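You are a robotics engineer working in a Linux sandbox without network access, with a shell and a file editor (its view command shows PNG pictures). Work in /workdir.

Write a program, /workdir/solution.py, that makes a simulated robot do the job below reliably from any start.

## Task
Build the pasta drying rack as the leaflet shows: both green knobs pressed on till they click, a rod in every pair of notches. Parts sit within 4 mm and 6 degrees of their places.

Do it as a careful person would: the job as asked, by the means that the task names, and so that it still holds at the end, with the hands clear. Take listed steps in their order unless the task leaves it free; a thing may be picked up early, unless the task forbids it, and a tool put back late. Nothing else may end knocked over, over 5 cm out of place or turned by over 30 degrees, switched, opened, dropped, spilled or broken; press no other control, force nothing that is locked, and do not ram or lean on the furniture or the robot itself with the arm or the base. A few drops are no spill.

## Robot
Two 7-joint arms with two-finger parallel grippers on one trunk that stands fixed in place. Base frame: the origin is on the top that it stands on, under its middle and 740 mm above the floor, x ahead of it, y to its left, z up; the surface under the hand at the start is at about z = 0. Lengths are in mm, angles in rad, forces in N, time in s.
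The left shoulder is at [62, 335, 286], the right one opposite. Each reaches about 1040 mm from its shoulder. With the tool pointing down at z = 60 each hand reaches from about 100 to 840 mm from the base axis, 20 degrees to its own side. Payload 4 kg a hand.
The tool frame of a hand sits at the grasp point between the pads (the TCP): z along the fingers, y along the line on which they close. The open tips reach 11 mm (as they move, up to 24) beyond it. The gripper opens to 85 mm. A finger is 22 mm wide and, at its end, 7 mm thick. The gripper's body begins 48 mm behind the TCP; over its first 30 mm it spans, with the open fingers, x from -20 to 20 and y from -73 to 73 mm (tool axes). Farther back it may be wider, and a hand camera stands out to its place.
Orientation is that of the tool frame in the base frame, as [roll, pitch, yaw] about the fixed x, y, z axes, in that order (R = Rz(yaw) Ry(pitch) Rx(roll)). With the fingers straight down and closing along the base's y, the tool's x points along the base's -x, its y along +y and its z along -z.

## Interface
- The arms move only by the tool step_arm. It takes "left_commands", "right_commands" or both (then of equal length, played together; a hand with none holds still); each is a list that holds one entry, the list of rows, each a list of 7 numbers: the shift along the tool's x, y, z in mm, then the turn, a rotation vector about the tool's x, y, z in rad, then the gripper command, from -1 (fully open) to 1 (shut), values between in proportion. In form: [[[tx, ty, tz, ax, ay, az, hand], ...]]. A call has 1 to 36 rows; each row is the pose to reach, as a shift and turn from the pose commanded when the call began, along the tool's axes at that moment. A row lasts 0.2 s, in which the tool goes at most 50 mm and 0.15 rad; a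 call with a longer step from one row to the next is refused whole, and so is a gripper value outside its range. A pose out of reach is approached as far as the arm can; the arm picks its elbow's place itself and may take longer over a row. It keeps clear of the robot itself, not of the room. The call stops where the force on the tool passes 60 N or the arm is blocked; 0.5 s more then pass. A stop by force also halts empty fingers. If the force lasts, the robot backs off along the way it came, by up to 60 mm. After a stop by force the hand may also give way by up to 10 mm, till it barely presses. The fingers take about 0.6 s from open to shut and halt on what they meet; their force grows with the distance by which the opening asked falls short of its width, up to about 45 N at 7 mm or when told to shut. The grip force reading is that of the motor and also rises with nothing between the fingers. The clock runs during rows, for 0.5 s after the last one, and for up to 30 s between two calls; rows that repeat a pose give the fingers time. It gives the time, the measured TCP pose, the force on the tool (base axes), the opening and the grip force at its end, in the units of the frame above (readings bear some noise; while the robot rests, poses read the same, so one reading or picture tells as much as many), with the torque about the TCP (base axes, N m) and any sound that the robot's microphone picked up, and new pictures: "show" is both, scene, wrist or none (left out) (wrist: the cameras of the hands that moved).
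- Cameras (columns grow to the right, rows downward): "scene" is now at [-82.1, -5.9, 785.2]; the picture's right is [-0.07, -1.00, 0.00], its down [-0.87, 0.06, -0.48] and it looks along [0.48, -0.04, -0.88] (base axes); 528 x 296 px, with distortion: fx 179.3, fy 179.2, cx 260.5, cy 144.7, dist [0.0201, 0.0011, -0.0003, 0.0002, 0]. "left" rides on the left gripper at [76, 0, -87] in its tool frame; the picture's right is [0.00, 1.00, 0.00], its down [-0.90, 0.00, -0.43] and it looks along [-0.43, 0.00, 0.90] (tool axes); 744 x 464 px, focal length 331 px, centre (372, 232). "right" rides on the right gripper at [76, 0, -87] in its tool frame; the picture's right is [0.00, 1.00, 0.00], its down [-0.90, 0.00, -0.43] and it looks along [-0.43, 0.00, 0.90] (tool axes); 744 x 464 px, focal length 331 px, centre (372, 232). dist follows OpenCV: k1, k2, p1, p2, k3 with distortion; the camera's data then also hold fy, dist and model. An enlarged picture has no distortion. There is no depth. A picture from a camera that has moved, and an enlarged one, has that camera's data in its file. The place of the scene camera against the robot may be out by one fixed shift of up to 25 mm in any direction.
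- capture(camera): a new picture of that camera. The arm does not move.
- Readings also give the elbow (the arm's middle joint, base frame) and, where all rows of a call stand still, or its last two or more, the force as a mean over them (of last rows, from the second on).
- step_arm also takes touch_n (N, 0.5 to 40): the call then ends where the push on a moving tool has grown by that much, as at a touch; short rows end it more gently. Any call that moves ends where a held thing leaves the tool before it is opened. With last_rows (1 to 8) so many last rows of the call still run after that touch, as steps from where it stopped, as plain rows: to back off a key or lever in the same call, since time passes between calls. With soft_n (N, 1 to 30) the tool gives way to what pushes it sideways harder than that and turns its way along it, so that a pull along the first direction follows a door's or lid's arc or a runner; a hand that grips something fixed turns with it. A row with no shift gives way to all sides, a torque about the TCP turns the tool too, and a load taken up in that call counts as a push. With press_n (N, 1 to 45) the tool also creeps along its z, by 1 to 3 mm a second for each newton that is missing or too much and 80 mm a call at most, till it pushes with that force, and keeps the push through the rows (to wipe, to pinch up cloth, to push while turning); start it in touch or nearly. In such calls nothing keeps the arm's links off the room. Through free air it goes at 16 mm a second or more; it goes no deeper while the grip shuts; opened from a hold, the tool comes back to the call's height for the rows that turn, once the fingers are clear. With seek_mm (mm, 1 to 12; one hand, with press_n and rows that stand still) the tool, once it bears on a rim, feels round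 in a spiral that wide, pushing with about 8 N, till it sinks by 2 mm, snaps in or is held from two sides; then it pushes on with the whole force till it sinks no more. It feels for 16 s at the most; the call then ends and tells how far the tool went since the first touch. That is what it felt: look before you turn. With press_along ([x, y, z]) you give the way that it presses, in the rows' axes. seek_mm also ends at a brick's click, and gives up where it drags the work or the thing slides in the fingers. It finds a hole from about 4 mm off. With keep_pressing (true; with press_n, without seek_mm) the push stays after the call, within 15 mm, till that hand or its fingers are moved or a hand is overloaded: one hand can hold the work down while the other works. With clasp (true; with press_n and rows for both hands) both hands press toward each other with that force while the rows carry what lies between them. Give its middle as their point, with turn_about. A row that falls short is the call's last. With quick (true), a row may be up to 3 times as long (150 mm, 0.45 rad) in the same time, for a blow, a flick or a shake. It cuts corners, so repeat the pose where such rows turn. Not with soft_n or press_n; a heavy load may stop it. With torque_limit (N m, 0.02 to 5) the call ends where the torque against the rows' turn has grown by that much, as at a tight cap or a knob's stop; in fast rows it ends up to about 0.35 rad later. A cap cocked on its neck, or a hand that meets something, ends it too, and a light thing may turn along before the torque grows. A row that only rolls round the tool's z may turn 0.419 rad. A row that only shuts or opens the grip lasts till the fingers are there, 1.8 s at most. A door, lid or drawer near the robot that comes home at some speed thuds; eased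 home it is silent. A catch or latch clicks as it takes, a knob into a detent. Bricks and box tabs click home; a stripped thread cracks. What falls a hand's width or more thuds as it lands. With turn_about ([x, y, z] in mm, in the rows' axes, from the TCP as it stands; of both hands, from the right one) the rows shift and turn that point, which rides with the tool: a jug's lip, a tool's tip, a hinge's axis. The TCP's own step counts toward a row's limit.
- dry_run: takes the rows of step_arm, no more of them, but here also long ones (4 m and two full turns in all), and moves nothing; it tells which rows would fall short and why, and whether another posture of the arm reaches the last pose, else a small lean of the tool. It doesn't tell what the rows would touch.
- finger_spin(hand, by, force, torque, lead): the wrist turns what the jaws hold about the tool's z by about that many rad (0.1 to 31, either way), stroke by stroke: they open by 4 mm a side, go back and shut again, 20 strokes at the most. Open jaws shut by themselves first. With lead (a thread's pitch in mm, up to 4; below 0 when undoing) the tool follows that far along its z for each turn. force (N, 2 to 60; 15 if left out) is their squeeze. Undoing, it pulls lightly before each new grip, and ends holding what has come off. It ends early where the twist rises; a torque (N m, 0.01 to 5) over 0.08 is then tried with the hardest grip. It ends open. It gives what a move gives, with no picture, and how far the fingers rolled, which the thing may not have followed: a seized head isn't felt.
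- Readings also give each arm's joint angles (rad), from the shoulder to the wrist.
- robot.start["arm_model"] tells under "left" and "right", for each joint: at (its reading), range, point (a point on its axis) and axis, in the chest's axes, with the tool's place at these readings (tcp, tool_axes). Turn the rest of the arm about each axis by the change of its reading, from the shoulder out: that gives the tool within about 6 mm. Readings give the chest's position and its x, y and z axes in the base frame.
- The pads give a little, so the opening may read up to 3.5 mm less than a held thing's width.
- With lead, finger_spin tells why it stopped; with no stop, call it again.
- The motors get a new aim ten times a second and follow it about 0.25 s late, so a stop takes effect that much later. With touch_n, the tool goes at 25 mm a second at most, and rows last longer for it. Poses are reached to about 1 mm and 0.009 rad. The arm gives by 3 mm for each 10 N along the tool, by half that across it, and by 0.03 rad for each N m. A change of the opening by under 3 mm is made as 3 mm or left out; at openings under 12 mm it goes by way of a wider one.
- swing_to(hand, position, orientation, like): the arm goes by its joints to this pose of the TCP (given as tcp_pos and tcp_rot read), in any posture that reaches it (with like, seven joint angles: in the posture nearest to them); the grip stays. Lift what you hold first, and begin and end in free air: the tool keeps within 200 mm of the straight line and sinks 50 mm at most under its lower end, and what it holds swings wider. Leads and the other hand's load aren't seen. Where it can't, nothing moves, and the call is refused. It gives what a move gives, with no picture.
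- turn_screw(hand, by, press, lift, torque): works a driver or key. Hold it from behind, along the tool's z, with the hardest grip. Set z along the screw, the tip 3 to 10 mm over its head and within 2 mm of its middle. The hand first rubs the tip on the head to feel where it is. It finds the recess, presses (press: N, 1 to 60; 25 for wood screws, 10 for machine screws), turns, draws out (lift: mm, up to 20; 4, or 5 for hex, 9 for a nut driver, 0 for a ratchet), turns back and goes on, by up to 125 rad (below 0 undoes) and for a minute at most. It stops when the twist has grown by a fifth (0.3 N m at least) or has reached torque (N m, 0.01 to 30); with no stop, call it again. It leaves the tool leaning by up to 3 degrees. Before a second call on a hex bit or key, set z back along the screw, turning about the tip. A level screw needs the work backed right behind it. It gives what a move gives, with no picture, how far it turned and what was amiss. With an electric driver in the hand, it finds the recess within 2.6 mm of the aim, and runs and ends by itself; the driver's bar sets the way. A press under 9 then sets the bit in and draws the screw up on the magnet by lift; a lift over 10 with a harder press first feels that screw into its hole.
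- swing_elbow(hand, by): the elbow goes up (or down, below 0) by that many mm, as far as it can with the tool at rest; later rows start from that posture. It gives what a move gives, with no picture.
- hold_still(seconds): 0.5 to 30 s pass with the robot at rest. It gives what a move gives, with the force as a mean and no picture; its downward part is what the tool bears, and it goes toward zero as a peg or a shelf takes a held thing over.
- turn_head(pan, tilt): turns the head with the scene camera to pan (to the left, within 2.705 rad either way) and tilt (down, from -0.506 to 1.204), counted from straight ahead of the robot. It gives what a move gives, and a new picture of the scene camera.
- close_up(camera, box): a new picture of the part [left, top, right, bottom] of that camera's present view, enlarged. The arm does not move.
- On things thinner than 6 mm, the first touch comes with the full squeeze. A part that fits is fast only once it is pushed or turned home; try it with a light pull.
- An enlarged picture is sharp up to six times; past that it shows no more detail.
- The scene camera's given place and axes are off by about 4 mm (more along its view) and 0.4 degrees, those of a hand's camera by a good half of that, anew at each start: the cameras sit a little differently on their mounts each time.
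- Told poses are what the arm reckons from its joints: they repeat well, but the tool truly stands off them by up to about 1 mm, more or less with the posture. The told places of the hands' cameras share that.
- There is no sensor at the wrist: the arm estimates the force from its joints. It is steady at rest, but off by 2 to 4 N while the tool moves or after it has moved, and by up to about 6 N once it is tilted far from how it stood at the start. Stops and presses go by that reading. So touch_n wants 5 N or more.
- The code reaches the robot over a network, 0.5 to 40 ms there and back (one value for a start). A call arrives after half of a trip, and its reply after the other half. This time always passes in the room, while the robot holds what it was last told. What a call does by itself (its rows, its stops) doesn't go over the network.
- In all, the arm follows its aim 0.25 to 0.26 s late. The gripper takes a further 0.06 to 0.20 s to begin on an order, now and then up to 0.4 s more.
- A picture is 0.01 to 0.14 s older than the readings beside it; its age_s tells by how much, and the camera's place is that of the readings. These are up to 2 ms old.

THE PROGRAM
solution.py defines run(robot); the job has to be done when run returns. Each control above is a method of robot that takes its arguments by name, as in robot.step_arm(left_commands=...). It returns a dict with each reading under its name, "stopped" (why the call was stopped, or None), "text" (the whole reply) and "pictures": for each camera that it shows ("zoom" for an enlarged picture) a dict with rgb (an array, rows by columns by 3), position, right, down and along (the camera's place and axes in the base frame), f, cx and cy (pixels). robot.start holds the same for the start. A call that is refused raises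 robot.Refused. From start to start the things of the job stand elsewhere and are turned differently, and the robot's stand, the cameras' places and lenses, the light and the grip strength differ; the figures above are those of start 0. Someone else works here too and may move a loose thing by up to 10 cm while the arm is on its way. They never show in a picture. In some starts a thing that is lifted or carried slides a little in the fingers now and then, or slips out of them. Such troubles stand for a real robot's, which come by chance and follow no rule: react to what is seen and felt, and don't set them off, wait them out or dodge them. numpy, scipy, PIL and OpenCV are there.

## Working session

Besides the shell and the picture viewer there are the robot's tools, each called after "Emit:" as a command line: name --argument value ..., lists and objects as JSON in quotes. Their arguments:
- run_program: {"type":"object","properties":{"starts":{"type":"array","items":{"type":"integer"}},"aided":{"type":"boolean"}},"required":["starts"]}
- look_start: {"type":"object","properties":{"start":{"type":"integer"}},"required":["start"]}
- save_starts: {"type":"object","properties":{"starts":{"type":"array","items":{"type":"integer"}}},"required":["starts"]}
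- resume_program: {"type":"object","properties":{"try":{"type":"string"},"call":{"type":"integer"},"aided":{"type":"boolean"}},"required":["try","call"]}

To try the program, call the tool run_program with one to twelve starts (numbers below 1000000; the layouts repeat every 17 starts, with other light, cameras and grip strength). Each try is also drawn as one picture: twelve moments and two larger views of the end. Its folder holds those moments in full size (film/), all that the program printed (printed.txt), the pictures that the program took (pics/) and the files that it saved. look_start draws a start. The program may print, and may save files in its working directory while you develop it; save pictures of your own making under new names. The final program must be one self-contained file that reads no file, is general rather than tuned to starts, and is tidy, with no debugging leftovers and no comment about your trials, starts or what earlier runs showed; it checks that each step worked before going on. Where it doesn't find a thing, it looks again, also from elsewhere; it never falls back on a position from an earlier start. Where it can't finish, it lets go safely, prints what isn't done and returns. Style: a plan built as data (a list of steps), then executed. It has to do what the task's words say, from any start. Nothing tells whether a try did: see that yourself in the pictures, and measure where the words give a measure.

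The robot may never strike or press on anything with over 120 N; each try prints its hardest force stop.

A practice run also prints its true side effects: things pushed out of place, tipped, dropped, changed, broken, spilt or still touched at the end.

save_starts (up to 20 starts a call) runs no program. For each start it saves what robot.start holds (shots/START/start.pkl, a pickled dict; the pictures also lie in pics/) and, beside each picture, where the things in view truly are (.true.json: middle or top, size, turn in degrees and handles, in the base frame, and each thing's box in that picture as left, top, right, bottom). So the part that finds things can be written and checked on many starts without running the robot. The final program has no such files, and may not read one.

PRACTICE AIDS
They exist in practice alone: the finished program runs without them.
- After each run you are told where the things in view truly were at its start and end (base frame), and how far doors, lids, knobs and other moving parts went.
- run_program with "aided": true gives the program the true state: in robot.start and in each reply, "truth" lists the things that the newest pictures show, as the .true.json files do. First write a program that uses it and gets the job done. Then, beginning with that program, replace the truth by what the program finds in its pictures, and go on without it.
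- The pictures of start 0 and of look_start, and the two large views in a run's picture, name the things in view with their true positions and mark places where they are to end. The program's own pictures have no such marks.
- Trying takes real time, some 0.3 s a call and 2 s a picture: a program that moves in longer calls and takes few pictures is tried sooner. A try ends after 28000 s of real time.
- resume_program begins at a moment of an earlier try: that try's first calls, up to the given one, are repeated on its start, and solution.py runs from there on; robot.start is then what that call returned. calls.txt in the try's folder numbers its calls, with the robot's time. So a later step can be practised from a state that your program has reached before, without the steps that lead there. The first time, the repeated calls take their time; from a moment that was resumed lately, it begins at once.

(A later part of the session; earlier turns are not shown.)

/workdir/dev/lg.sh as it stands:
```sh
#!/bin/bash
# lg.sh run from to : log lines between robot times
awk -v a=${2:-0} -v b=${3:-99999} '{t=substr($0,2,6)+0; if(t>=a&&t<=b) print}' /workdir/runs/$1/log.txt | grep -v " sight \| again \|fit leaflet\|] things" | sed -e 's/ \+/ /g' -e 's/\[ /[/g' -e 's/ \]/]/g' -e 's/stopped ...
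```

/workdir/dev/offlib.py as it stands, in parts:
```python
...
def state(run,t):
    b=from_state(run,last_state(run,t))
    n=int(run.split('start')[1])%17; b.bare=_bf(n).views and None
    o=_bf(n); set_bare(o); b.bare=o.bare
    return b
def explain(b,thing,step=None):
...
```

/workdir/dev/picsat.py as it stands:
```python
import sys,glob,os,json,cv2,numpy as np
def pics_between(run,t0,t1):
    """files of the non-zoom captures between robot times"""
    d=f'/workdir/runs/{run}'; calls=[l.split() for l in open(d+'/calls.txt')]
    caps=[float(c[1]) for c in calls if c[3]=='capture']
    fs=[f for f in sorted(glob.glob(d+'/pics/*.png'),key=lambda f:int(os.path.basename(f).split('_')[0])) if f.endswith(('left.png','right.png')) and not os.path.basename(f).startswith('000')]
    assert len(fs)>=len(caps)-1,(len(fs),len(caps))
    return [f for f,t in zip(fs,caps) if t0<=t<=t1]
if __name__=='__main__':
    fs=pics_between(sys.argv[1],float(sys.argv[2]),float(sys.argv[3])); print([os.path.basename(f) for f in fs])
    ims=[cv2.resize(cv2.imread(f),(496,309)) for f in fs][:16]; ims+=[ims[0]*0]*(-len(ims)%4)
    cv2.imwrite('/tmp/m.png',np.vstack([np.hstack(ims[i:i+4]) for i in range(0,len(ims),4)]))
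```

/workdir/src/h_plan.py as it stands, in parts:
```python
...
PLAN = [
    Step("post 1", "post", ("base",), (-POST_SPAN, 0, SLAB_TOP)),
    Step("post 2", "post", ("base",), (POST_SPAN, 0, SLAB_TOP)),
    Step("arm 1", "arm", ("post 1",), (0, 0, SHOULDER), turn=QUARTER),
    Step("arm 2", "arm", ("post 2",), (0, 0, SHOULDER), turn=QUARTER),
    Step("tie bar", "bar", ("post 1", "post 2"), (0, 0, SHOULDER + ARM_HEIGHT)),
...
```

View /tmp/m.png

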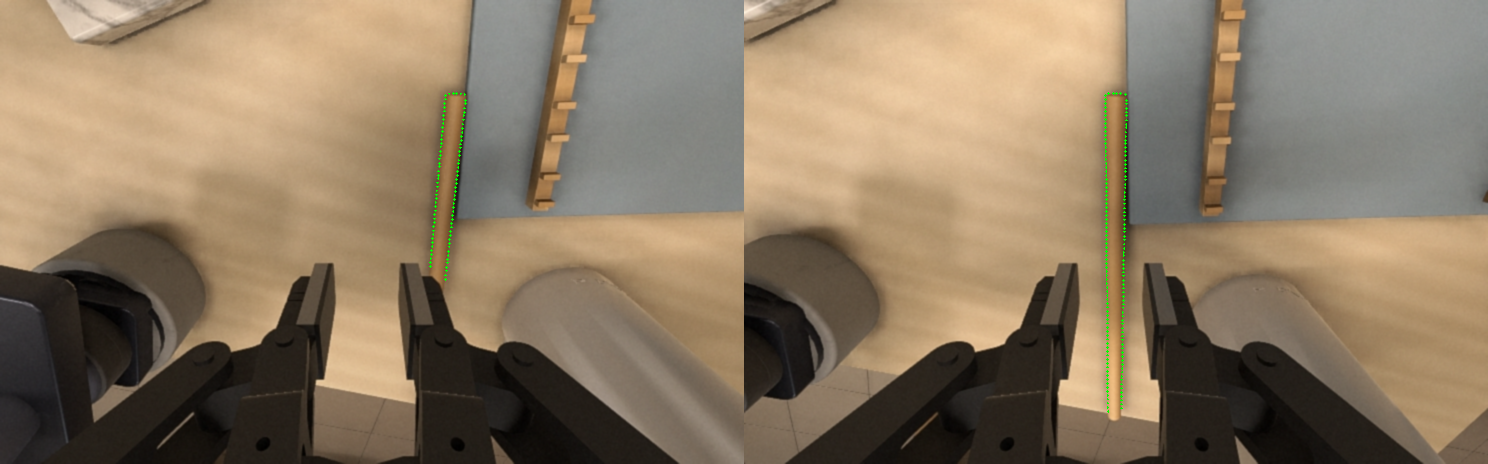

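```bash
cd /workdir && for d in runs/019_* runs/020_* runs/021_* runs/022_* runs/023_* runs/025_* runs/026_* runs/027_*; do n=$(grep -c "the held thing left" $d/log.txt); i=$(grep -c "DROPPED" $d/log.txt); echo -n "$(basename $d):$n/$i "; done; echo; grep -h "the held thing left" runs/0{19,20,21,22,23,25,26,27}_*/log.txt | cut -c1-110 | head -60
```

```text
019_start17:0/0 019_start18:0/0 019_start19:0/0 019_start20:0/0 019_start21:0/0 019_start22:0/0 019_start23:0/0 019_start24:0/0 019_start25:1/0 019_start26:0/0 019_start27:0/0 019_start28:1/0 020_start29:1/0 020_start30:0/0 020_start31:0/0 020_start32:0/0 020_start33:0/0 020_start34:1/0 020_start35:1/0 020_start36:0/0 020_start42:0/0 020_start43:1/0 020_start44:0/0 020_start45:0/0 021_start51:1/1 021_start52:0/3 021_start53:0/3 021_start54:0/3 021_start55:1/3 021_start56:0/3 021_start57:2/3 021_start58:0/2 022_start59:0/3 022_start60:0/3 022_start61:0/1 022_start62:1/3 022_start63:0/3 022_start64:0/3 022_start65:0/3 022_start66:4/3 023_start67:0/0 023_start68:0/0 023_start69:0/0 023_start70:0/0 023_start71:0/0 023_start72:0/0 023_start73:1/0 023_start74:1/0 023_start75:0/0 023_start76:1/0 023_start77:0/0 023_start78:3/0 025_start78:0/0 025_start79:0/0 025_start80:0/0 025_start81:3/0 025_start82:1/0 025_start83:0/0 025_start84:0/0 025_start85:0/0 025_start86:0/0 025_start87:0/0 025_start88:0/0 025_start89:0/0 026_start100:0/3 026_start101:3/3 026_start90:1/3 026_start91:0/3 026_start92:0/3 026_start93:0/3 026_start94:1/3 026_start95:0/3 026_start96:0/3 026_start97:0/3 026_start98:0/3 026_start99:0/3 027_start102:0/2 027_start103:2/1 027_start104:0/2 027_start105:0/3 027_start106:1/3 027_start107:2/3 027_start108:0/3 027_start109:0/3 027_start110:0/2 027_start98:2/3 
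[ 164.9]    reply left [407.3 154.9 276.8] rpy[ 179.1    0.8 -127.9] w 0.0 F [-0.7 -0.2 -0.1] ['stopped in row
[ 431.5]    reply right [349.  266.8  71.4] rpy[-179.7   -0.2   88.1] w 0.0 F [-2.2  0.1 -0.7] ['stopped in ro
[ 379.6]    reply left [305.4 226.1 306.1] rpy[-166.7   -0.9   24.4] w 0.0 F [ 1.9 -0.2 -0.3] ['heard: thud', 
[ 162.8]    reply left [432.1 -12.1 287.1] rpy[ 179.4   -2.2 -146.5] w 0.0 F [-0.1  0.8 -0.2] ['stopped in row
[ 196.8]    reply left [466.7 225.1 254.6] rpy[179.6   0.  -89.5] w 11.9 F [-2.   0.2 -2.2] ['stopped in row 4
[ 411.1]    reply right [282.1 255.3 213.9] rpy[178.2   1.4  93.5] w 0.0 F [2.5 0.  1.4] ['stopped in row 4 (r
[ 170.6]    reply left [440.9 310.8 263.1] rpy[179.9  -0.4 -84.7] w 11.9 F [ 0.7 -0.6 -1.6] ['stopped in row 5
[1775.5]    reply left [ 325.7 -135.6  424.2] rpy[-165.   -13.3 -139.9] w 0.0 F [-1.4  0.1 -0.5] ['heard: thud
[1577.6]    reply left [ 404.8 -131.8  302.2] rpy[179.8  -1.8 171.5] w 0.0 F [ 0.8 -0.7 -1. ] ['stopped in row
[2177.6]    reply right [ 325.  -103.2   98. ] rpy[180.    0.2 163. ] w 0.0 F [ 1.3 -2.1  1.9] ['stopped in ro
[ 338.4]    reply right [515.8 191.3 292.4] rpy[160.9  -2.2 101.9] w 0.0 F [-0.8  0.4  0.5] ['heard: thud', 's
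[ 165.7]    reply left [378.5 111.7 282.8] rpy[ 177.8    1.6 -122.2] w 0.0 F [ 0.2 -0.1  1.1] ['stopped in row
[ 640.3]    reply left [350.4  19.4 106.6] rpy[179.6 -54.4  84.2] w 0.0 F [ 1.1 -1.  -2.1] ['stopped in row 5 
[ 849.5]    reply left [363.7 146.7 113.2] rpy[179.9  34.3 -94.5] w 0.0 F [-0.3 -0.1  0. ] ['stopped in row 1 
[2119.3]    reply left [ 85.8 -93.6  71.8] rpy[180.    0.4  26.3] w 0.0 F [1.1 1.1 0. ] ['stopped in row 4 (le
[ 338.7]    reply left [395.9 377.4  87.3] rpy[179.9   0.2  98.6] w 0.0 F [-1.2  0.3 -3.5] ['stopped in row 5 
[ 708.8]    reply left [436.3 -80.4 336.2] rpy[ 178.7    0.6 -129.4] w 0.0 F [-0.8 -0.7  0.9] ['heard: thud', 
[ 197.6]    reply left [443.5 459.2 260.5] rpy[-180.     0.1  -85.3] w 12.0 F [-0.4  0.3 -0.3] ['stopped in ro
[ 455.6]    reply right [378.2 175.4 214. ] rpy[179.8  -0.1 110.4] w 0.0 F [-0.3  0.  -0.9] ['heard: thud', 's
[ 639.8]    reply right [460.9  82.6 267.4] rpy[170.7 -41.5  51. ] w 0.0 F [-1.2 -0.1  0.3] ['heard: thud', 's
[1214.3]    reply left [552.4 312.  175.9] rpy[180.    0.1 -57.2] w 0.0 F [-1.3 -1.3  0. ] ['stopped in row 18
[ 396.3]    reply right [285.8  -9.7 333.2] rpy[179.9   0.3 109.2] w 0.0 F [-2.3  1.   0.6] ['heard: thud', 's
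[ 582.9]    reply right [227.3 140.9 121.5] rpy[-171.9   16.5   86.7] w 0.0 F [0.3 0.6 1.1] ['stopped in row 5
[ 846.5]    reply left [388.4 248.4  84.4] rpy[-179.8    0.5  -77.9] w 0.0 F [ 1.9 -0.5  0.8] ['stopped in row
[ 495.9]    reply right [ 371.6 -424.6  121.7] rpy[180.   -0.1 -91.9] w 0.0 F [-0.5  0.6 -1.3] ['stopped in ro
[1230.1]    reply left [426.9 489.6 276.4] rpy[173.8   1.2  19.4] w 0.0 F [-0.5 -0.9 -0.8] ['heard: thud', 'st
[1667.4]    reply left [233.2 -97.5 105. ] rpy[-180.     0.2  -90.9] w 0.0 F [-0.4 -0.6 -0.7] ['stopped in row
[1901.6]    reply left [465.2 640.1 225.3] rpy[-179.3   17.   121.8] w 0.0 F [-0.3 -1.2 -0.2] ['heard: thud', 
[ 443.0]    reply left [392.5 377.5  81.4] rpy[-179.7   -0.    98.4] w 0.0 F [0.4 1.  0.2] ['stopped in row 4 
[ 636.9]    reply left [488.5 263.7 215.1] rpy[177.7   0.3 -19.4] w 0.0 F [-0.4  0.  -1.5] ['heard: thud', 'st
[ 276.4]    reply left [466.8 223.7 275.1] rpy[-180.    -0.2    0.7] w 8.2 F [ 0.5  1.  -4.8] ['stopped in row
[ 283.2]    reply left [372.4 342.7 296. ] rpy[-178.1   -1.5   54.1] w 0.0 F [ 1.8  0.  -2.4] ['stopped in row
[1082.2]    reply left [  58.7 -138.2   93.2] rpy[-165.7   -2.6   79.3] w 0.0 F [0.4 0.7 1.8] ['stopped in row
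[ 670.0]    reply left [336.3 407.6  96.3] rpy[179.9  -0.4  71.5] w 0.0 F [-0.6  0.2 -1.7] ['stopped in row 5 
[1363.4]    reply right [ 343.1 -270.9  204.8] rpy[-173.1   10.    81.5] w 0.0 F [-1.1  1.  -0.9] ['stopped in
[ 458.5]    reply left [309.5 353.1  97.6] rpy[179.9 -49.4 -92.3] w 0.0 F [-1.3  0.2 -0.4] ['stopped in row 5 
[ 584.0]    reply left [322.5 111.1 106.7] rpy[179.8   4.8  79.4] w 0.0 F [-0.7 -0.9 -1.6] ['stopped in row 4 
```

```bash
cd /workdir && bash dev/lg.sh 027_start106 0 3000 200 | grep "TROUBLE\|DROP\|examine rod\|STEP rod\|left the" | head -60; grep " sight rod" runs/027_start106/log.txt | tail -20 | cut -c1-200
```

```text
[133.3] DROP plan {'rod 5': 3.4278216909625456, 'tie bar': 0.6934483963991851, 'rod 6': 2.6502546165641485}
[337.9] DROPPED tie bar [511.9 276.5 174.3] rpy[175.7 -7.9 85.3]
[339.5] TROUBLE Trouble('the part has slipped out') ['_carry_out:2351', 'carry_out:2202', '_insert2:2355', 'insert:2122', 'sight:2098', 'travel:1417']
[574.6] STEP rod 1 cpu 96
[585.0] fit examine rod [389.4 -389. 25.9] rpy[-0. 1.2 77.] sup 0.89 fill 0.95 found 611 miss 89 len 700 #62 moved [6.3 -0.4 5.6] rpy[-0. 0.4 0.2]
[615.0] STEP rod 2 cpu 102
[624.6] fit examine rod [351. -379.1 27.6] rpy[0. 0. 76.7] sup 1.00 fill 1.00 found 750 miss 2 len 752 #69 moved [0.3 0.2 -0.8] rpy[-0. -0. 0.2]
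[653.3] STEP rod 3 cpu 108
[676.1] fit examine rod [194.7 -343.2 27.] rpy[0. -0. 76.7] sup 1.00 fill 1.00 found 737 miss 2 len 740 #76 moved [0.4 0.3 -0.9] rpy[0. 0.1 0.1]
[716.6] STEP rod 4 cpu 118
[727.7] fit examine rod [233.5 -352.5 26.1] rpy[-0. 0.3 76.6] sup 0.95 fill 1.00 found 679 miss 34 len 713 #83 moved [-1.7 -1.2 1.6] rpy[0. 0.1 -0.1]
[752.1] STEP rod 5 cpu 122
[761.8] fit examine rod [272.2 -361.5 27.5] rpy[0. 0.3 76.6] sup 0.99 fill 0.88 found 733 miss 11 len 743 #90 moved [1.8 -0.2 -2.] rpy[0. 1.1 0.2]
[780.4] DROPPED rod 5 [345. -113. 467.5] rpy[172.4 -1.1 16.1]
[782.1] TROUBLE Trouble('the part has slipped out') ['_carry_out:2351', 'carry_out:2202', '_insert2:2355', 'insert:2122', 'sight:2098', 'travel:1417']
[851.9] STEP rod 5 cpu 146
[883.0] fit examine rod [311.8 -369.6 26.7] rpy[0. -0.1 76.6] sup 0.99 fill 0.92 found 729 miss 11 len 740 #105 moved [0.9 -0.6 -0.1] rpy[-0. 0.3 0.1]
[916.5] STEP rod 6 cpu 149
[937.4] fit examine rod [53.7 -151.1 8.5] rpy[0. 0.8 58.3] sup 0.90 fill 0.98 found 594 miss 67 len 661 #112 moved [-2. 2.2 -0.4] rpy[0. 0.8 0.]
[954.0] DROPPED rod 6 [248.9 -67.2 489.4] rpy[-157.1 17.7 90.9]
[955.6] TROUBLE Trouble('the part has slipped out') ['_carry_out:2351', 'carry_out:2202', '_insert2:2355', 'insert:2122', 'sight:2098', 'travel:1417']
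[1027.5] STEP rod 6 cpu 171
[1054.8] fit examine rod [42.9 -186.4 4.7] rpy[-1. 1.4 79.7] sup 0.87 fill 0.86 found 622 miss 84 len 706 #127 moved [-21.5 12.7 -24.6] rpy[-1. 1.5 0.4]
[1071.6] fit examine rod [41.8 -185.7 1.2] rpy[0. -2.6 79.1] sup 0.88 fill 0.85 found 667 miss 88 len 755 #128 moved [0.5 1.2 -3.4] rpy[1. -4. -0.7]
[1082.2] reply left [58.7 -138.2 93.2] rpy[-165.7 -2.6 79.3] w 0.0 F [0.4 0.7 1.8] ['stopped in row 6 (left hand): the held thing left the tool; the commanded pose is now the measured one']
[1082.2] TROUBLE Trouble('the part has slipped out') ['_carry_out:2351', 'carry_out:2198', 'move:1106']
[1162.4] STEP rod 6 cpu 192
[1188.8] fit examine rod [10.7 -179.4 24.8] rpy[0. -0.4 78.6] sup 0.45 fill 0.57 found 319 miss 407 len 725 #143 moved [-3.5 1.5 -1.2] rpy[0. -1.2 -0.7]
[1188.8] TROUBLE Trouble("the rod isn't where it was") ['_carry_out:2351', 'carry_out:2193', 'approach:2024', 'examine:2017']
[1334.5] STEP rod 6 cpu 231
[1368.1] fit examine rod [-0.9 -170.8 -0.9] rpy[-0. -0.2 78.6] sup 0.60 fill 0.79 found 441 miss 282 len 723 #170 moved [5.2 2.4 -6.5] rpy[-0. 0.7 0.3]
[1368.1] TROUBLE Trouble("the rod isn't where it was") ['_carry_out:2351', 'carry_out:2193', 'approach:2024', 'examine:2017']
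[1516.1] STEP rod 6 cpu 278
[1546.4] fit examine rod [0.8 -172.3 5.] rpy[0. 1.7 79.] sup 0.80 fill 0.96 found 566 miss 131 len 698 #197 moved [-2.4 1.4 -1.9] rpy[0. 2.8 0.6]
[1560.2] fit examine rod [-3.2 -183.2 -1.7] rpy[0. 0.5 79.] sup 0.64 fill 0.82 found 533 miss 292 len 825 #198 moved [-11.3 1.9 -7.] rpy[-0. -1.2 0.]
[1560.2] TROUBLE Trouble('no rod is seen that can be taken to its seat') ['_carry_out:2351', 'carry_out:2193', 'approach:2023', 'choose:1968']
[1711.3] STEP rod 6 cpu 328
[1747.6] fit examine rod [-0.3 -177.4 2.9] rpy[-0. -0.2 79.] sup 0.85 fill 0.93 found 693 miss 122 len 816 #225 moved [-2. 1.1 -3.1] rpy[-0. 0.4 0.7]
[1747.6] TROUBLE Trouble('no rod is seen that can be taken to its seat') ['_carry_out:2351', 'carry_out:2193', 'approach:2023', 'choose:1968']
[1906.6] STEP rod 6 cpu 373
[1942.2] fit examine rod [545.8 -404. 38.4] rpy[0. 1.3 90.5] sup 0.49 fill 0.69 found 244 miss 254 len 498 #252 moved [-53.2 -0.3 10.7] rpy[0. 1.5 0.2]
[1942.2] TROUBLE Trouble("the rod isn't where it was") ['_carry_out:2351', 'carry_out:2193', 'approach:2024', 'examine:2017']
[2096.4] STEP rod 6 cpu 416
[2131.8] fit examine rod [-0.4 -177.3 2.8] rpy[-0. 0.4 78.9] sup 0.87 fill 0.93 found 715 miss 105 len 820 #279 moved [-6.3 1.3 -4.] rpy[-0. -0.1 0.]
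[ 415.6]   sight rod [ 351.1 -379.5   28.4] rpy[ 0.   0.  76.5] sup 0.79 fill 0.99 found 1738 miss 467 len 2206 merit 1.29
[ 415.6]   sight rod [ 232.8 -350.5   24.5] rpy[-0.   0.2 76.7] sup 0.74 fill 0.94 found 1618 miss 550 len 2167 merit 1.24
[ 415.6]   sight rod [ 194.9 -343.6   27.9] rpy[ 0.  -0.1 76.6] sup 0.72 fill 0.99 found 1446 miss 525 len 1971 merit 1.22
[ 415.6]   sight rod [ 387.5 -395.1   20.4] rpy[-0.   0.8 76.7] sup 0.72 fill 0.86 found 1493 miss 626 len 2119 merit 1.22
[ 851.9]   sight rod [ 311.  -370.3   26.7] rpy[ 0.  -0.5 76.5] sup 0.90 fill 0.67 found 1924 miss 233 len 2157 merit 1.40
[ 851.9]   sight rod [  56.6 -150.6    8.9] rpy[-0.  -0.1 58.3] sup 0.86 fill 0.96 found 1752 miss 270 len 2022 merit 1.36
[ 851.9]   sight rod [ 510.2 -184.7  209.7] rpy[ -8.1  57.1 -79.5] sup 0.55 fill 0.31 found 370 miss 357 len 727 merit 0.95
[1027.5]   sight rod [  59.3 -167.5   29.3] rpy[ 0.  -0.  79.4] sup 0.57 fill 0.52 found 1185 miss 892 len 2077 merit 1.07
[1162.4]   sight rod [  12.9 -176.2   25.9] rpy[-0.   0.7 79.3] sup 0.59 fill 0.52 found 1259 miss 882 len 2141 merit 1.09
[1264.9]   sight rod [  13.9 -175.8   27.6] rpy[-0.   0.8 79.3] sup 0.58 fill 0.50 found 1242 miss 898 len 2140 merit 0.78
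[1334.5]   sight rod [   0.4 -176.5    5.5] rpy[ 0.  -0.9 78.3] sup 0.62 fill 0.67 found 1519 miss 901 len 2420 merit 0.82
[1442.9]   sight rod [  14.1 -175.9   28. ] rpy[-0.   0.9 79.3] sup 0.60 fill 0.51 found 1271 miss 867 len 2138 merit 0.80
[1516.1]   sight rod [   2.7 -170.2    6.9] rpy[ 0.  -1.1 78.3] sup 0.58 fill 0.66 found 1422 miss 986 len 2409 merit 0.48
[1639.5]   sight rod [  13.9 -175.5   27. ] rpy[-0.   0.6 79.3] sup 0.56 fill 0.51 found 1191 miss 944 len 2136 merit 0.76
[1711.3]   sight rod [   1.2 -175.7    6. ] rpy[ 0.  -0.6 78.3] sup 0.60 fill 0.71 found 1415 miss 948 len 2363 merit 0.50
[1834.8]   sight rod [  13.7 -175.8   27.4] rpy[-0.   1.5 79.6] sup 0.59 fill 0.49 found 1255 miss 889 len 2143 merit 0.79
[1906.6]   sight rod [   0.8 -175.7    5.9] rpy[ 0.  -0.6 78.5] sup 0.64 fill 0.68 found 1563 miss 859 len 2422 merit 0.54
[1906.6]   sight rod [ 545.2 -350.7   27.9] rpy[ 0.  -0.2 90.3] sup 0.49 fill 0.66 found 860 miss 915 len 1776 merit 0.99
[2023.6]   sight rod [  13.3 -175.5   26.5] rpy[-0.   1.3 79.5] sup 0.59 fill 0.52 found 1264 miss 879 len 2143 merit 0.49
[2096.4]   sight rod [   2.1 -171.3    6.7] rpy[-0.   0.5 78.9] sup 0.67 fill 0.70 found 1587 miss 774 len 2361 merit 0.57
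```

```bash
cd /workdir && bash dev/lg.sh 027_start103 130 900 200 | grep -v "fit inspect" | head -70
```

```text
[136.8] cameras [[1.7, 0.5, -3.9, 3.5, -4.3, 0.2], [-0.1, -1.9, -1.1, 4.6, 3.0, 2.2]] [345.5 -183.7 -0.1] rpy[0. -0. 39.2] [np.float64(0.69), np.float64(0.59), np.float64(0.7), np.float64(0.78), np.fl
[136.8] STEP post 1 cpu 35
[136.8] DROP plan {'rod 5': 3.1734135446684446, 'post 1': 1.0012433894903912, 'arm 2': 4.300292837298427}
[136.8] choice left cost 0.1 thing [468. 150. 130.] grasp (0, 190) lean 0.0 tool [468.4 149.8 210.5] rpy[179.9 0.1 -89.8] setdown False q [0.46 0.23 0. 1.57 -0. 1.35 1.11]
[155.3] fit examine post [467.9 149.4 8.9] rpy[-0. -0. 0.6] sup 0.91 fill 0.80 found 624 miss 162 len 449 #3 moved [-0.1 -0.6 3.5] rpy[-0.1 -0.1 0.4]
[163.2] fit held post (19) [468. 152. 9.7] rpy[-0.1 -0.8 90.6] sup 0.84 fill 0.97 found 268 miss 61 len 227 #4 moved [0.8 -0.2 0.3] rpy[-0.2 -0.7 -0.1] grip [-1.3 -0.2 204.5] rpy[179.8 0.7 -179.9]
[170.0] DROPPED post 1 [407.1 -70.4 285.2] rpy[177. -1.6 -115.8]
[171.7] reply left [407.4 -69.3 284.9] rpy[176.9 -1.6 -115.8] w 0.0 F [2.6 2.7 0.2] ['heard: thud']
[171.7] TROUBLE Trouble('the part has slipped out') ['_carry_out:2351', 'carry_out:2202', '_insert2:2355', 'insert:2122', 'sight:2098', 'travel:1417']
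[229.2] STEP post 1 cpu 126
[229.2] choice left cost 0.3 thing [468. 225. 130.] grasp (0, 190) lean 0.0 tool [467.8 225.5 210.5] rpy[180. 0. -0.2] setdown False q [0.13 0.25 0. 1.54 -0. 1.35 -0.13]
[266.4] fit examine post [467.2 224.8 8.1] rpy[0. -0.1 90.8] sup 0.91 fill 0.72 found 712 miss 89 len 461 #7 moved [-0.4 -0.6 2.6] rpy[-0. -0.1 91.]
[274.7] fit held post (1) [468.1 224.7 8.2] rpy[-0.2 0.4 -179.4] sup 0.92 fill 0.93 found 268 miss 36 len 208 #8 moved [-0.6 0.4 -0.6] rpy[-0.1 0.3 -0.] grip [0.4 0.4 206.1] rpy[179.9 -0.3 -180.]
[276.4] reply left [466.8 223.7 275.1] rpy[-180. -0.2 0.7] w 8.2 F [0.5 1. -4.8] ['stopped in row 5 (left hand): the held thing left the tool; the commanded pose is now the measured one']
[276.4] TROUBLE Trouble('a move fell short') ['_carry_out:2351', 'carry_out:2198', 'move:1106']
[283.2] reply left [372.4 342.7 296.] rpy[-178.1 -1.5 54.1] w 0.0 F [1.8 0. -2.4] ['stopped in row 9 (left hand): the held thing left the tool; the commanded pose is now the measured one']
[284.2] reply right [130.8 -669.2 399.5] rpy[179.9 -0.1 -34.3] w 24.2 F [1.2 -1.2 -0.5] ['heard: thud']
[313.3] STEP post 1 cpu 192
[348.0] setdown [400. 385. 0.] rpy[0. 0. 150.]
[348.0] TROUBLE Trouble('the part has slipped out') ['_carry_out:2351', 'carry_out:2191', 'put_away:2178', 'set_down:2168']
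[486.4] STEP post 1 cpu 345
[486.4] TROUBLE Trouble('no post is seen that can be taken to its seat') ['_carry_out:2351', 'carry_out:2193', 'approach:2023', 'choose:1968']
[568.6] STEP post 1 cpu 428
[568.6] choice right cost 13.6 thing [510. -188. 102.] grasp (-46.75000000000001, np.float64(3.8137521266228163)) lean -0.6 tool [505.1 -175.5 182.6] rpy[175.8 -34.8 93.3] setdown True q [-0.22 0.3 0.
[611.3] fit examine post [508.5 -144. 235.4] rpy[178.3 17.5 90.2] sup 0.56 fill 0.47 found 493 miss 478 len 697 #17 moved [-6.3 7.1 -16.] rpy[1.8 3.2 -0.4]
[611.3] TROUBLE Trouble("the post isn't where it was") ['_carry_out:2351', 'carry_out:2193', 'approach:2024', 'examine:2017']
[749.2] STEP post 1 cpu 579
[749.2] TROUBLE Trouble('no post is seen that can be taken to its seat') ['_carry_out:2351', 'carry_out:2193', 'approach:2023', 'choose:1968']
```

View /workdir/runs/027_start103/film.png

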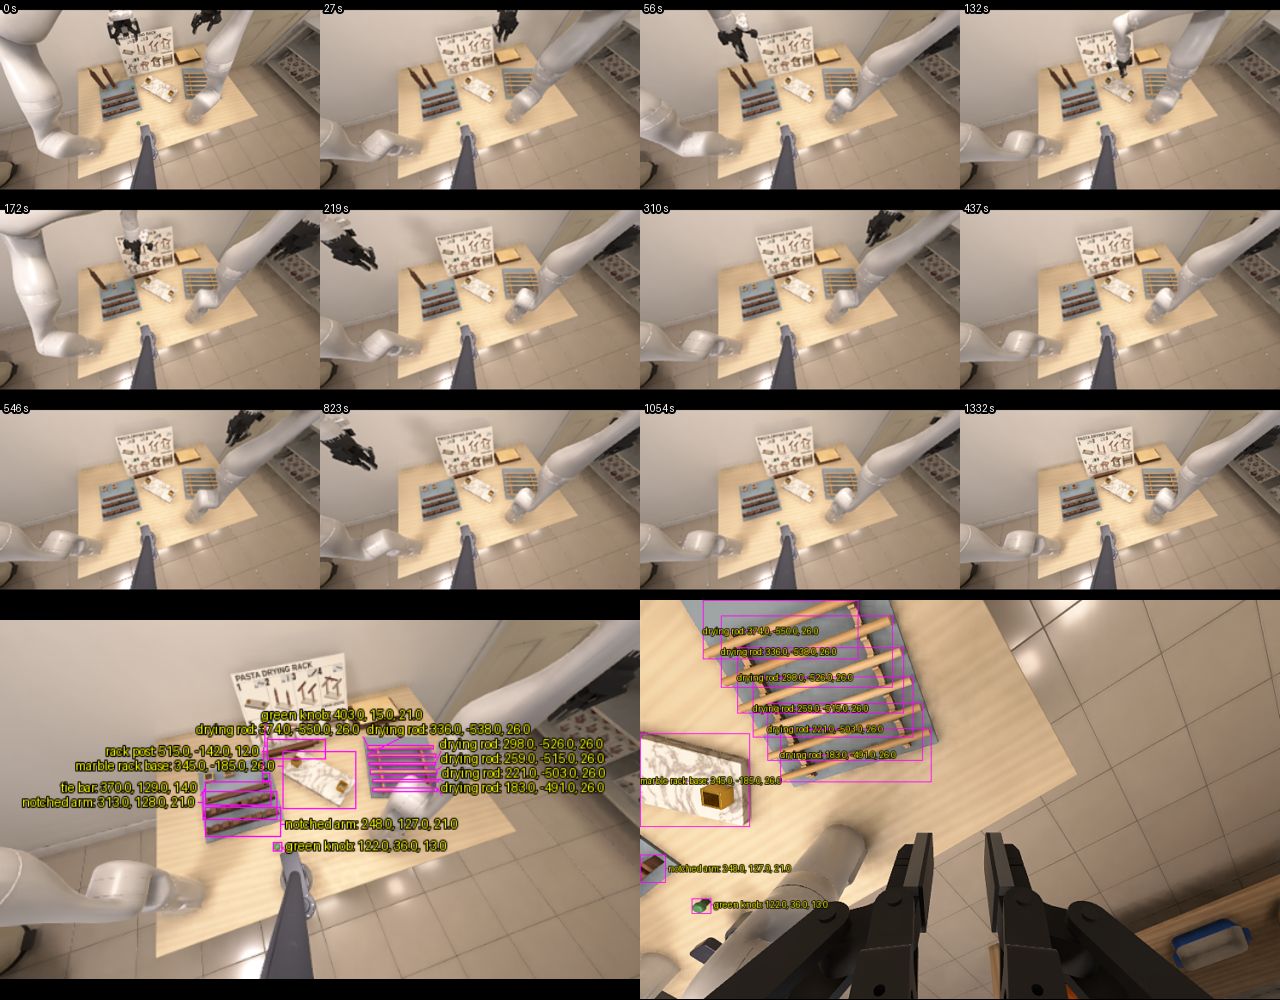

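```bash
cd /workdir && grep " sight post\|fit leaflet\|things" runs/027_start103/log.txt | cut -c1-260 | head -30; ls runs/027_start103/state_*; cat dev/resurvey.py
```

```text
[  57.0]   fit leaflet [ 534.  -179.3    5.1] rpy[ 60.8   0.1 -90. ] sup 0.83 fill 0.96 found 4085 miss 637 len 4675 
[  57.0]   sight post [467.9 150.    5.5] rpy[0.1 0.1 0.2] sup 0.89 fill 0.86 found 1703 miss 411 len 1400 merit 1.39
[  57.0]   sight post [467.8 226.2   8.5] rpy[-0.1  0.   0.6] sup 0.87 fill 0.76 found 1469 miss 257 len 1198 merit 1.37
[  57.0] things [('wall', [1095, 0, 750]), ('leaflet', [609, -180, 138]), ('base', [345, -184, 26]), ('post', [468, 150, 130]), ('post', [468, 226, 133]), ('arm', [313, 128, 19]), ('arm', [249, 129, 22]), ('bar', [371, 130, 13]), ('knob', [410, 14, 21]), ('kno
[ 229.2]   fit leaflet [ 534.4 -179.5    4.5] rpy[ 60.9   0.2 -90. ] sup 0.81 fill 0.79 found 3918 miss 791 len 4666 
[ 229.2]   sight post [514.6 -16.1  12.1] rpy[174.2  89.6  85. ] sup 0.94 fill 0.92 found 2800 miss 245 len 2065 merit 1.32
[ 229.2]   sight post [467.6 225.4   5.5] rpy[-0.   0.  -0.2] sup 0.86 fill 0.81 found 1037 miss 241 len 775 merit 1.36
[ 229.2] things [('wall', [1095, 0, 750]), ('holder', [468, 150, 17]), ('holder', [468, 226, 17]), ('leaflet', [610, -180, 137]), ('base', [346, -184, 26]), ('post', [468, 225, 130]), ('post', [516, -141, 11]), ('arm', [313, 129, 21]), ('arm', [248, 129, 21]),
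[ 313.3]   fit leaflet [ 534.7 -179.     3.4] rpy[ 60.8   0.2 -89.9] sup 0.85 fill 0.81 found 2829 miss 369 len 3190 
[ 313.3]   sight post [514.3 -16.3  12.3] rpy[-179.4   89.8   91.4] sup 0.97 fill 0.93 found 2619 miss 129 len 1897 merit 1.35
[ 313.3] things [('wall', [1095, 0, 750]), ('holder', [468, 150, 17]), ('holder', [468, 226, 17]), ('leaflet', [610, -180, 136]), ('base', [345, -183, 26]), ('post', [467, 224, 133]), ('post', [516, -141, 12]), ('arm', [313, 130, 21]), ('arm', [511, -138, 64])
[ 402.3]   fit leaflet [ 534.4 -179.5    4.6] rpy[ 60.8   0.2 -90. ] sup 0.81 fill 0.80 found 3978 miss 782 len 4706 
[ 402.3]   sight post [514.3 -16.4  12.3] rpy[171.2  89.6  82.1] sup 0.98 fill 0.92 found 2885 miss 182 len 2176 merit 1.35
[ 402.3] things [('wall', [1095, 0, 750]), ('holder', [468, 150, 17]), ('holder', [468, 226, 17]), ('leaflet', [610, -180, 137]), ('base', [346, -184, 26]), ('post', [516, -141, 12]), ('arm', [313, 129, 21]), ('arm', [248, 129, 21]), ('bar', [371, 130, 14]), (
[ 486.4]   fit leaflet [ 534.3 -179.5    5. ] rpy[ 60.4   0.1 -90. ] sup 0.82 fill 0.81 found 8043 miss 1621 len 9139 
[ 486.4]   sight post [514.5 -16.2  11.8] rpy[-95.4  90.  175.5] sup 0.95 fill 0.92 found 3383 miss 234 len 2757 merit 1.33
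[ 486.4] things [('wall', [1095, 0, 750]), ('holder', [468, 150, 17]), ('holder', [468, 226, 17]), ('leaflet', [610, -180, 137]), ('base', [346, -184, 26]), ('post', [516, -141, 12]), ('arm', [313, 129, 21]), ('arm', [248, 129, 21]), ('bar', [371, 130, 14]), (
[ 568.6]   fit leaflet [ 534.2 -179.5    4.8] rpy[ 60.7   0.1 -90. ] sup 0.85 fill 0.80 found 4125 miss 605 len 4686 
[ 568.6]   sight post [514.  -16.4  12.7] rpy[173.2  89.7  84.1] sup 0.98 fill 0.92 found 2888 miss 146 len 2165 merit 1.36
[ 568.6]   sight post [ 502.5 -143.9  217.8] rpy[176.3  20.7  89.6] sup 0.56 fill 0.47 found 992 miss 1002 len 1482 merit 0.86
[ 568.6] things [('wall', [1095, 0, 750]), ('holder', [468, 150, 17]), ('holder', [468, 226, 17]), ('leaflet', [610, -180, 137]), ('base', [345, -184, 26]), ('post', [516, -141, 12]), ('post', [510, -188, 102]), ('arm', [313, 129, 20]), ('arm', [248, 129, 21])
[ 662.3]   fit leaflet [ 534.5 -179.2    4.4] rpy[ 60.5   0.1 -90. ] sup 0.78 fill 0.79 found 3818 miss 915 len 4675 
[ 662.3]   sight post [514.5 -16.1  12.1] rpy[171.1  89.8  81.8] sup 0.95 fill 0.92 found 2838 miss 225 len 2064 merit 1.33
[ 662.3] things [('wall', [1095, 0, 750]), ('holder', [468, 150, 17]), ('holder', [468, 226, 17]), ('leaflet', [610, -180, 137]), ('base', [345, -184, 26]), ('post', [516, -141, 12]), ('arm', [313, 129, 20]), ('arm', [248, 129, 21]), ('bar', [371, 130, 13]), (
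[ 749.2]   fit leaflet [ 534.2 -179.3    5.3] rpy[ 60.4   0.1 -90.1] sup 0.81 fill 0.80 found 7836 miss 1782 len 9103 
[ 749.2]   sight post [514.4 -16.1  12. ] rpy[-156.5   89.9  114.3] sup 0.94 fill 0.94 found 3381 miss 246 len 2761 merit 1.32
[ 749.2] things [('wall', [1095, 0, 750]), ('holder', [468, 150, 17]), ('holder', [468, 226, 17]), ('leaflet', [610, -180, 137]), ('base', [345, -184, 26]), ('post', [516, -141, 12]), ('arm', [313, 129, 21]), ('arm', [248, 129, 21]), ('bar', [371, 130, 14]), (
[ 833.4]   fit leaflet [ 534.3 -179.3    4.7] rpy[ 60.7   0.2 -90. ] sup 0.85 fill 0.80 found 4074 miss 653 len 4679 
[ 833.4]   sight post [514.2 -16.3  12.4] rpy[172.9  89.7  83.7] sup 0.97 fill 0.93 found 2840 miss 188 len 2043 merit 1.35
[ 833.4] things [('wall', [1095, 0, 750]), ('holder', [468, 150, 17]), ('holder', [468, 226, 17]), ('leaflet', [610, -180, 137]), ('base', [346, -184, 26]), ('post', [516, -141, 12]), ('arm', [313, 129, 21]), ('arm', [248, 128, 21]), ('bar', [371, 129, 13]), (
runs/027_start103/state_0136.pkl
runs/027_start103/state_0171.pkl
runs/027_start103/state_0229.pkl
runs/027_start103/state_0276.pkl
runs/027_start103/state_0313.pkl
runs/027_start103/state_0348.pkl
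runs/027_start103/state_0486.pkl
runs/027_start103/state_0568.pkl
runs/027_start103/state_0611.pkl
runs/027_start103/state_0749.pkl
runs/027_start103/state_0920.pkl
runs/027_start103/state_0964.pkl
runs/027_start103/state_1105.pkl
runs/027_start103/state_1150.pkl
exec(open('/workdir/dev/offlib.py').read())
import re,ast
SIGHTS=[]
def DEBUG(tag,*a):
    if tag=='sight': SIGHTS.append(a)
for run in sys.argv[1:]:
    lines=open(f'/workdir/runs/{run}/log.txt').read().splitlines()
    ev=[(float(l[1:7]),l[9:]) for l in lines if l[9:].startswith(('TROUBLE','things'))]
    for (t0,a),(t1,c) in zip(ev,ev[1:]):
        if not(a.startswith('TROUBLE') and c.startswith('things')): continue
        b=from_state(run,f'state_{int(t0):04d}.pkl')
        if any(h.held for h in b.hands): 
            for h in b.hands: h.held=None
        b.views=views_at(run,t0+1,t1+0.3,b)
        b.views=[v for v in b.views if v.tool[2,3]>330]
        c0=time.process_time(); SIGHTS.clear()
        ok=b.find_base(); b.find_fixtures(); b.find_rack(); want=b.missing(); c1=time.process_time(); n0=len(b.things); sure=b.find_loose(True,0.55)
        old=ast.literal_eval(c[7:c.index(' missing')])
        print(run,t0,a[8:50],len(b.views),'views',f'cpu {c1-c0:.0f}+{time.process_time()-c1:.0f}','sure',sure,'missing',b.missing(),flush=True)
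        new=[t for t in b.things[n0:] if t.kind!='holder']
        for th,f,m in SIGHTS:
            isold=any(k==th.kind and np.linalg.norm(th.middle-p)<12 for k,p in old)
            if (th in new)!=isold or (th not in new and m>1.1): print('      ','NEW' if th in new else 'rej','old' if isold else '---',th.kind,th.middle.round(),'axis',th.axis.round(2),f'sup {f.support:.2f} fill {f.fill:.2f} ev {f.evidence:.0f} merit {m:.2f}')
        for k,p in old:
            if k in HANDLING and not any(t.kind==k and np.linalg.norm(t.middle-p)<12 for t in b.things): print('       old only',k,p)
```

```bash
cd /workdir && cat > /tmp/a.py <<'E'
__name__='x'
exec(open('/workdir/dev/offlib.py').read())
b=state('027_start103',487)
post=[t for t in b.things if t.kind=='post'][0]
explain(b,post,PLAN[0])
fs=pics_between('027_start103',600,612)
print(fs)
cv2.imwrite('/tmp/m.png',np.hstack([cv2.imread(f) for f in fs[:2]]))
E
python3 /tmp/a.py | grep -v "reach \[None, None\]" | head -70;  python3 /tmp/a.py | head -30
```

```text
THING post [514.52 -16.22  11.83] rpy[-95.35  89.98 175.5 ] middle [ 516.4 -140.9   11.8]
['/workdir/runs/027_start103/pics/293_right.png', '/workdir/runs/027_start103/pics/296_right.png']
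THING post [514.52 -16.22  11.83] rpy[-95.35  89.98 175.5 ] middle [ 516.4 -140.9   11.8]
   4 [ -3 180] d7.0 lean -0.61 n 2 room -16.6 leaflet[ 610 -180  137] at 4 reach [None, None] fit [0.2, 0.1]
   5 [ -3 140] d8.0 lean -0.80 n 2 room -15.9 leaflet[ 610 -180  137] at 5 reach [None, None] fit 
   6 [ 0. -1.] d8.0 lean 0.00 n 2 room -7.1 leaflet[ 610 -180  137] at 5 reach [None, None] fit 
   7 [0.  2.7] d8.0 lean -0.40 n 2 room -7.5 leaflet[ 610 -180  137] at 5 reach [None, None] fit 
   8 [0.  2.7] d8.0 lean 0.40 n 2 room -8.0 leaflet[ 610 -180  137] at 5 reach [None, None] fit 
   9 [0.  3.8] d8.0 lean -0.60 n 2 room -9.2 leaflet[ 610 -180  137] at 5 reach [None, None] fit 
  10 [0.  4.4] d8.0 lean 0.75 n 2 room -14.1 leaflet[ 610 -180  137] at 5 reach [None, None] fit 
  11 [-46.8  -1. ] d8.0 lean 0.00 n 2 room -6.5 leaflet[ 610 -180  137] at 5 reach [None, None] fit 
  12 [-46.8   2.7] d8.0 lean -0.40 n 2 room -6.9 leaflet[ 610 -180  137] at 5 reach [None, None] fit 
  13 [-46.8   2.7] d8.0 lean 0.40 n 2 room -7.4 leaflet[ 610 -180  137] at 5 reach [None, None] fit 
  14 [-46.8   3.8] d8.0 lean -0.60 n 2 room -8.7 leaflet[ 610 -180  137] at 5 reach [None, None] fit 
  15 [-46.8   4.4] d8.0 lean 0.75 n 2 room -13.5 leaflet[ 610 -180  137] at 5 reach [None, None] fit 
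  16 [46.8 -1. ] d8.0 lean 0.00 n 2 room -7.7 leaflet[ 610 -180  137] at 5 reach [None, None] fit 
  17 [46.8  2.7] d8.0 lean -0.40 n 2 room -8.0 leaflet[ 610 -180  137] at 5 reach [None, None] fit 
  18 [46.8  2.7] d8.0 lean 0.40 n 2 room -8.5 leaflet[ 610 -180  137] at 5 reach [None, None] fit 
  19 [46.8  3.8] d8.0 lean -0.60 n 2 room -9.8 leaflet[ 610 -180  137] at 5 reach [None, None] fit 
  20 [46.8  4.4] d8.0 lean 0.75 n 2 room -14.6 leaflet[ 610 -180  137] at 5 reach [None, None] fit 
  21 [-85.  -1.] d8.0 lean 0.00 n 2 room -6.1 leaflet[ 610 -180  137] at 5 reach [None, None] fit 
  22 [-85.    2.7] d8.0 lean -0.40 n 2 room -6.5 leaflet[ 610 -180  137] at 5 reach [None, None] fit 
  23 [-85.    2.7] d8.0 lean 0.40 n 2 room -7.0 leaflet[ 610 -180  137] at 5 reach [None, None] fit 
  24 [-85.    3.8] d8.0 lean -0.60 n 2 room -8.2 leaflet[ 610 -180  137] at 5 reach [None, None] fit 
  25 [-85.    4.4] d8.0 lean 0.75 n 2 room -13.0 leaflet[ 610 -180  137] at 5 reach [None, None] fit 
  26 [85. -1.] d8.0 lean 0.00 n 2 room -8.1 leaflet[ 610 -180  137] at 5 reach [None, None] fit 
  27 [85.   2.7] d8.0 lean -0.40 n 2 room -8.5 leaflet[ 610 -180  137] at 5 reach [None, None] fit 
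  28 [85.   2.7] d8.0 lean 0.40 n 2 room -9.0 leaflet[ 610 -180  137] at 5 reach [None, None] fit 
  29 [85.   3.8] d8.0 lean -0.60 n 2 room -10.3 leaflet[ 610 -180  137] at 5 reach [None, None] fit 
  30 [85.   4.4] d8.0 lean 0.75 n 2 room -15.1 leaflet[ 610 -180  137] at 5 reach [None, None] fit 
  31 [ 0. 10.] d8.0 lean 0.00 n 2 room -3.3 leaflet[ 610 -180  137] at 5 reach [None, None] fit 
  32 [-46.8  10. ] d8.0 lean 0.00 n 2 room -2.7 leaflet[ 610 -180  137] at 5 reach [None, None] fit 
```

View /tmp/m.png

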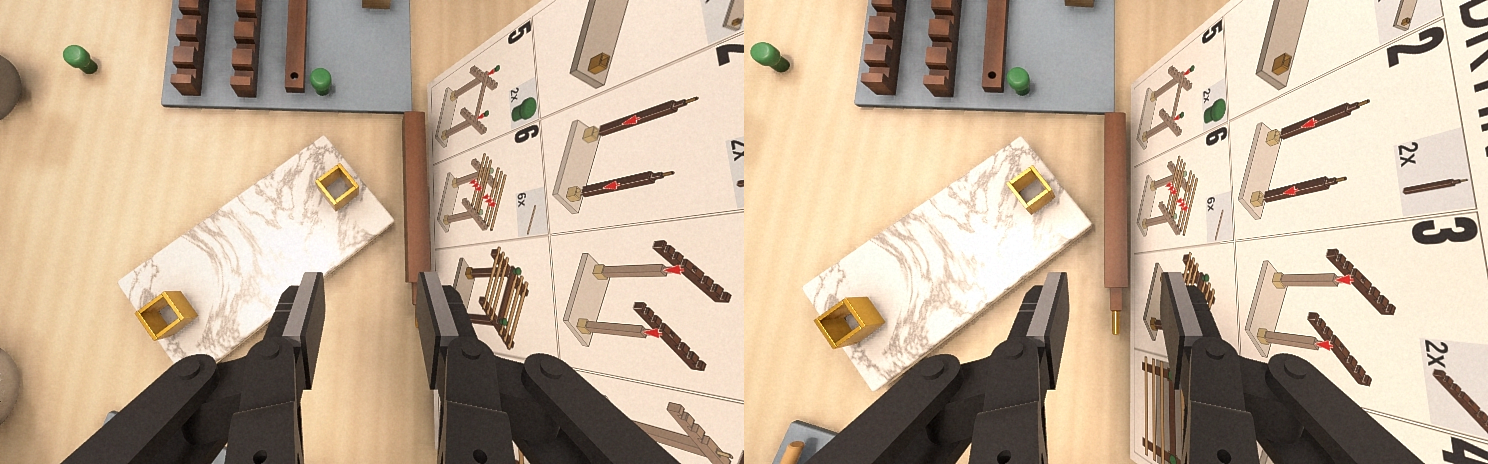

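```bash
cd /workdir && ls dev && cat dev/build.py && cat dev/debug.py 2>/dev/null | head -150; ls runs | grep -v "_start[0-9]*$" | head; ls runs | cut -d_ -f1 | uniq -c
```

```text
base.py
build.py
cache_0.pkl
cache_1.pkl
cache_10.pkl
cache_11.pkl
cache_12.pkl
cache_13.pkl
cache_14.pkl
cache_15.pkl
cache_16.pkl
cache_2.pkl
cache_3.pkl
cache_4.pkl
cache_5.pkl
cache_6.pkl
cache_7.pkl
cache_8.pkl
cache_9.pkl
colours.py
debug.py
drops.py
exp1.py
exp2.py
exp3.py
exp4.py
exp5.py
exp6.py
exp7.py
exp8.py
exp_common.py
first.py
k1.py
k2.py
k3.py
lg.sh
lib.py
lint.py
mc.sh
meas.pkl
meas.py
mont.py
nominal.py
off1.out
off1.py
off2.py
off3.py
offlib.py
picsat.py
r1.py
r2.py
r3.py
resurvey.py
sim.py
sim2.py
sim3.py
sub.py
t1.py
t2.py
t3.py
t4.py
t5.py
t6.py
t7.py
t8.py
t9.py
import glob,sys,re
parts=[open(f).read().strip('\n') for f in sorted(glob.glob('/workdir/src/[a-z]_*.py'))]
s='\n\n\n'.join(parts)+'\n'
if 'final' in sys.argv: s=''.join(l for l in s.splitlines(True) if not l.lstrip().startswith('DEBUG('))
else: s+='\n\n'+open('/workdir/dev/debug.py').read()+''.join(open(a).read() for a in sys.argv[1:])
compile(s,'solution.py','exec'); open('/workdir/solution.py','w').write(s); print(len(s.splitlines()),'lines')
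import pickle,time,traceback
np.set_printoptions(precision=2,suppress=True,linewidth=220)
_S={'t':0,'n':0,'log':open('log.txt','w'),'trouble':[],'b':None}
def _log(*a): print(f"[{_S['t']:6.1f}]",*a,file=_S['log'],flush=True)
def _show(T): return f'{np.round(T[:3,3],1)} rpy{np.round(np.degrees(Rotation.from_matrix(T[:3,:3]).as_euler("xyz")),1)}'
def _fit(f): return 'NONE' if f.pose is None else f'{_show(f.pose)} sup {f.support:.2f} fill {f.fill:.2f} found {f.found:.0f} miss {f.missed:.0f} len {f.length:.0f}'
def _overlay(view,thing,others):
    im=np.clip(view.image[:,:,::-1],0,255).astype('u1').copy()
    for tr in trace(view,thing.shape,thing.pose,others):
        for p,o in zip(tr.pixels,tr.outline): cv2.circle(im,(int(p[0]*16),int(p[1]*16)),16,(0,255,0) if o else (255,255,0),-1,shift=4)
    return im
def _slim(v):
    d=dict(v.__dict__); d['image']=None; d['gripper']=None; d['source']=(v.source.table,v.source.correction); d['load']=[(t.kind,t.pose) for t in v.load]; return d
def _dump(b):
    hands=[dict(opening=h.opening,held=b.things.index(h.held) if h.held in b.things else None,grip=h.grip,grasp=dict(h.grasp.__dict__) if h.held else None) for h in b.hands]
    pickle.dump(dict(t=_S['t'],hands=hands,things=[(t.kind,t.pose) for t in b.things],built={k:b.things.index(v) for k,v in b.built.items() if v in b.things},cams=[(h.camera.table,h.camera.correction) for h in b.hands],readings={k:v for k,v in b.hands[0].readings.items() if k!='pictures'}),open(f'state_{int(_S["t"]):04d}.pkl','wb'))
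def DEBUG(tag,*a):
    if tag=='reply':
        h,r=a; _S['t']=r['time']
        extra=[l[:260] for l in r['text'].split('\n') if l and not l.startswith(('left_','right_','time','chest','head','left joints','right joints','stops so far'))]
        if extra: _log('   reply',h.name,_show(h.pose),'w',h.width,'F',h.force,extra)
    elif tag=='view': a[0].width=a[1]
    elif tag=='fit':
        name,f=a[:2]; s=''
        if len(a)>2:
            th,views,others=a[2:5]; _S['n']+=1; n=_S['n']
            s=f'#{n} moved {_show(inverse(th.pose)@f.pose)}'
            if len(a)>5: s+=' grip '+_show(inverse(a[5])@f.pose)
            ims=[_overlay(v,Thing(th.kind,f.pose),others) for v in views[:6]] or [np.zeros((8,8,3),'u1')]
            if len(ims)>1:
                ims=[cv2.resize(i,(744,464)) for i in ims]; ims+=[ims[0]*0]*(len(ims)%2); ims=[np.vstack([np.hstack(ims[i:i+2]) for i in range(0,len(ims),2)])]
            cv2.imwrite(f'o{n:03d}.jpg',ims[0],[1,85])
            pickle.dump((name,th.kind,th.pose,f.pose,[_slim(v) for v in views],[(o.kind,o.pose) for o in others]),open(f'o{n:03d}.pkl','wb'))
        _log('  fit',name,_fit(f),s)
    elif tag=='sight': _log('  sight',a[0].kind,_fit(a[1]),f'merit {a[2]:.2f}')
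    elif tag=='things': _log('things',[(t.kind,t.middle.round().astype(int).tolist()) for t in a[0].things],'missing',a[0].missing(),'built',list(a[0].built))
    elif tag=='cameras':
        b=a[0].built['base']; _log('cameras',[np.r_[h.camera.correction[:3,3],turn_of(h.camera.correction)*1000].round(1).tolist() for h in a[0].hands],_show(b.pose),[round(judge(b.shape,b.pose,[v],a[0].around(b)).support,2) for v in a[1][len(a[0].views):]])
    elif tag=='route':
        if len(a[1])>2: _log('   route',a[0].name,a[0].arm.forward(a[1])[0][:,:3,3].round().tolist())
    elif tag=='choice':
        c=a[0]; _log(f'  choice {c.hand.name} cost {c.cost:.1f} thing {c.thing.middle.round()} grasp {c.grasp.point} lean {c.grasp.lean} tool {_show(c.path[-2])} setdown {c.rest is not None} q {c.joints}')
    elif tag=='insert':
        step,h,seat,short=a; _log(f'  insert {step.name} short {short:.1f} rel {_show(inverse(seat)@h.pose@h.grip)} F {h.force}')
    elif tag=='setdown': _log('  setdown',_show(a[1]))
    elif tag=='step':
        _log('STEP',a[0].name,f'cpu {time.process_time():.0f}'); _dump(a[1])
    elif tag=='trouble':
        _log('TROUBLE',repr(a[0]),[f'{f.name}:{f.lineno}' for f in traceback.extract_tb(a[0].__traceback__)][1:]); _S['trouble'].append(a[0]); _dump(a[1])
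        if len(_S['trouble'])>=_CUT[0] or _S['t']>_CUT[1]: raise _Cut
    else: _log(tag,*a)
class _Cut(Exception): pass
_CUT=[12,2600]
_run=run
def run(robot):
    try: _run(robot)
    except _Cut: print('cut off')
    except Exception: _log(traceback.format_exc()); raise
    _log('END cpu',time.process_time())
      1 002
      1 003
      1 004
      1 005
      1 006
      1 007
      1 008
      1 009
      1 010
      1 011
      1 012
      1 013
      1 014
      4 015
     12 016
      1 017
      4 018
     12 019
     12 020
      8 021
      8 022
     12 023
      1 024
     12 025
     12 026
     10 027
```

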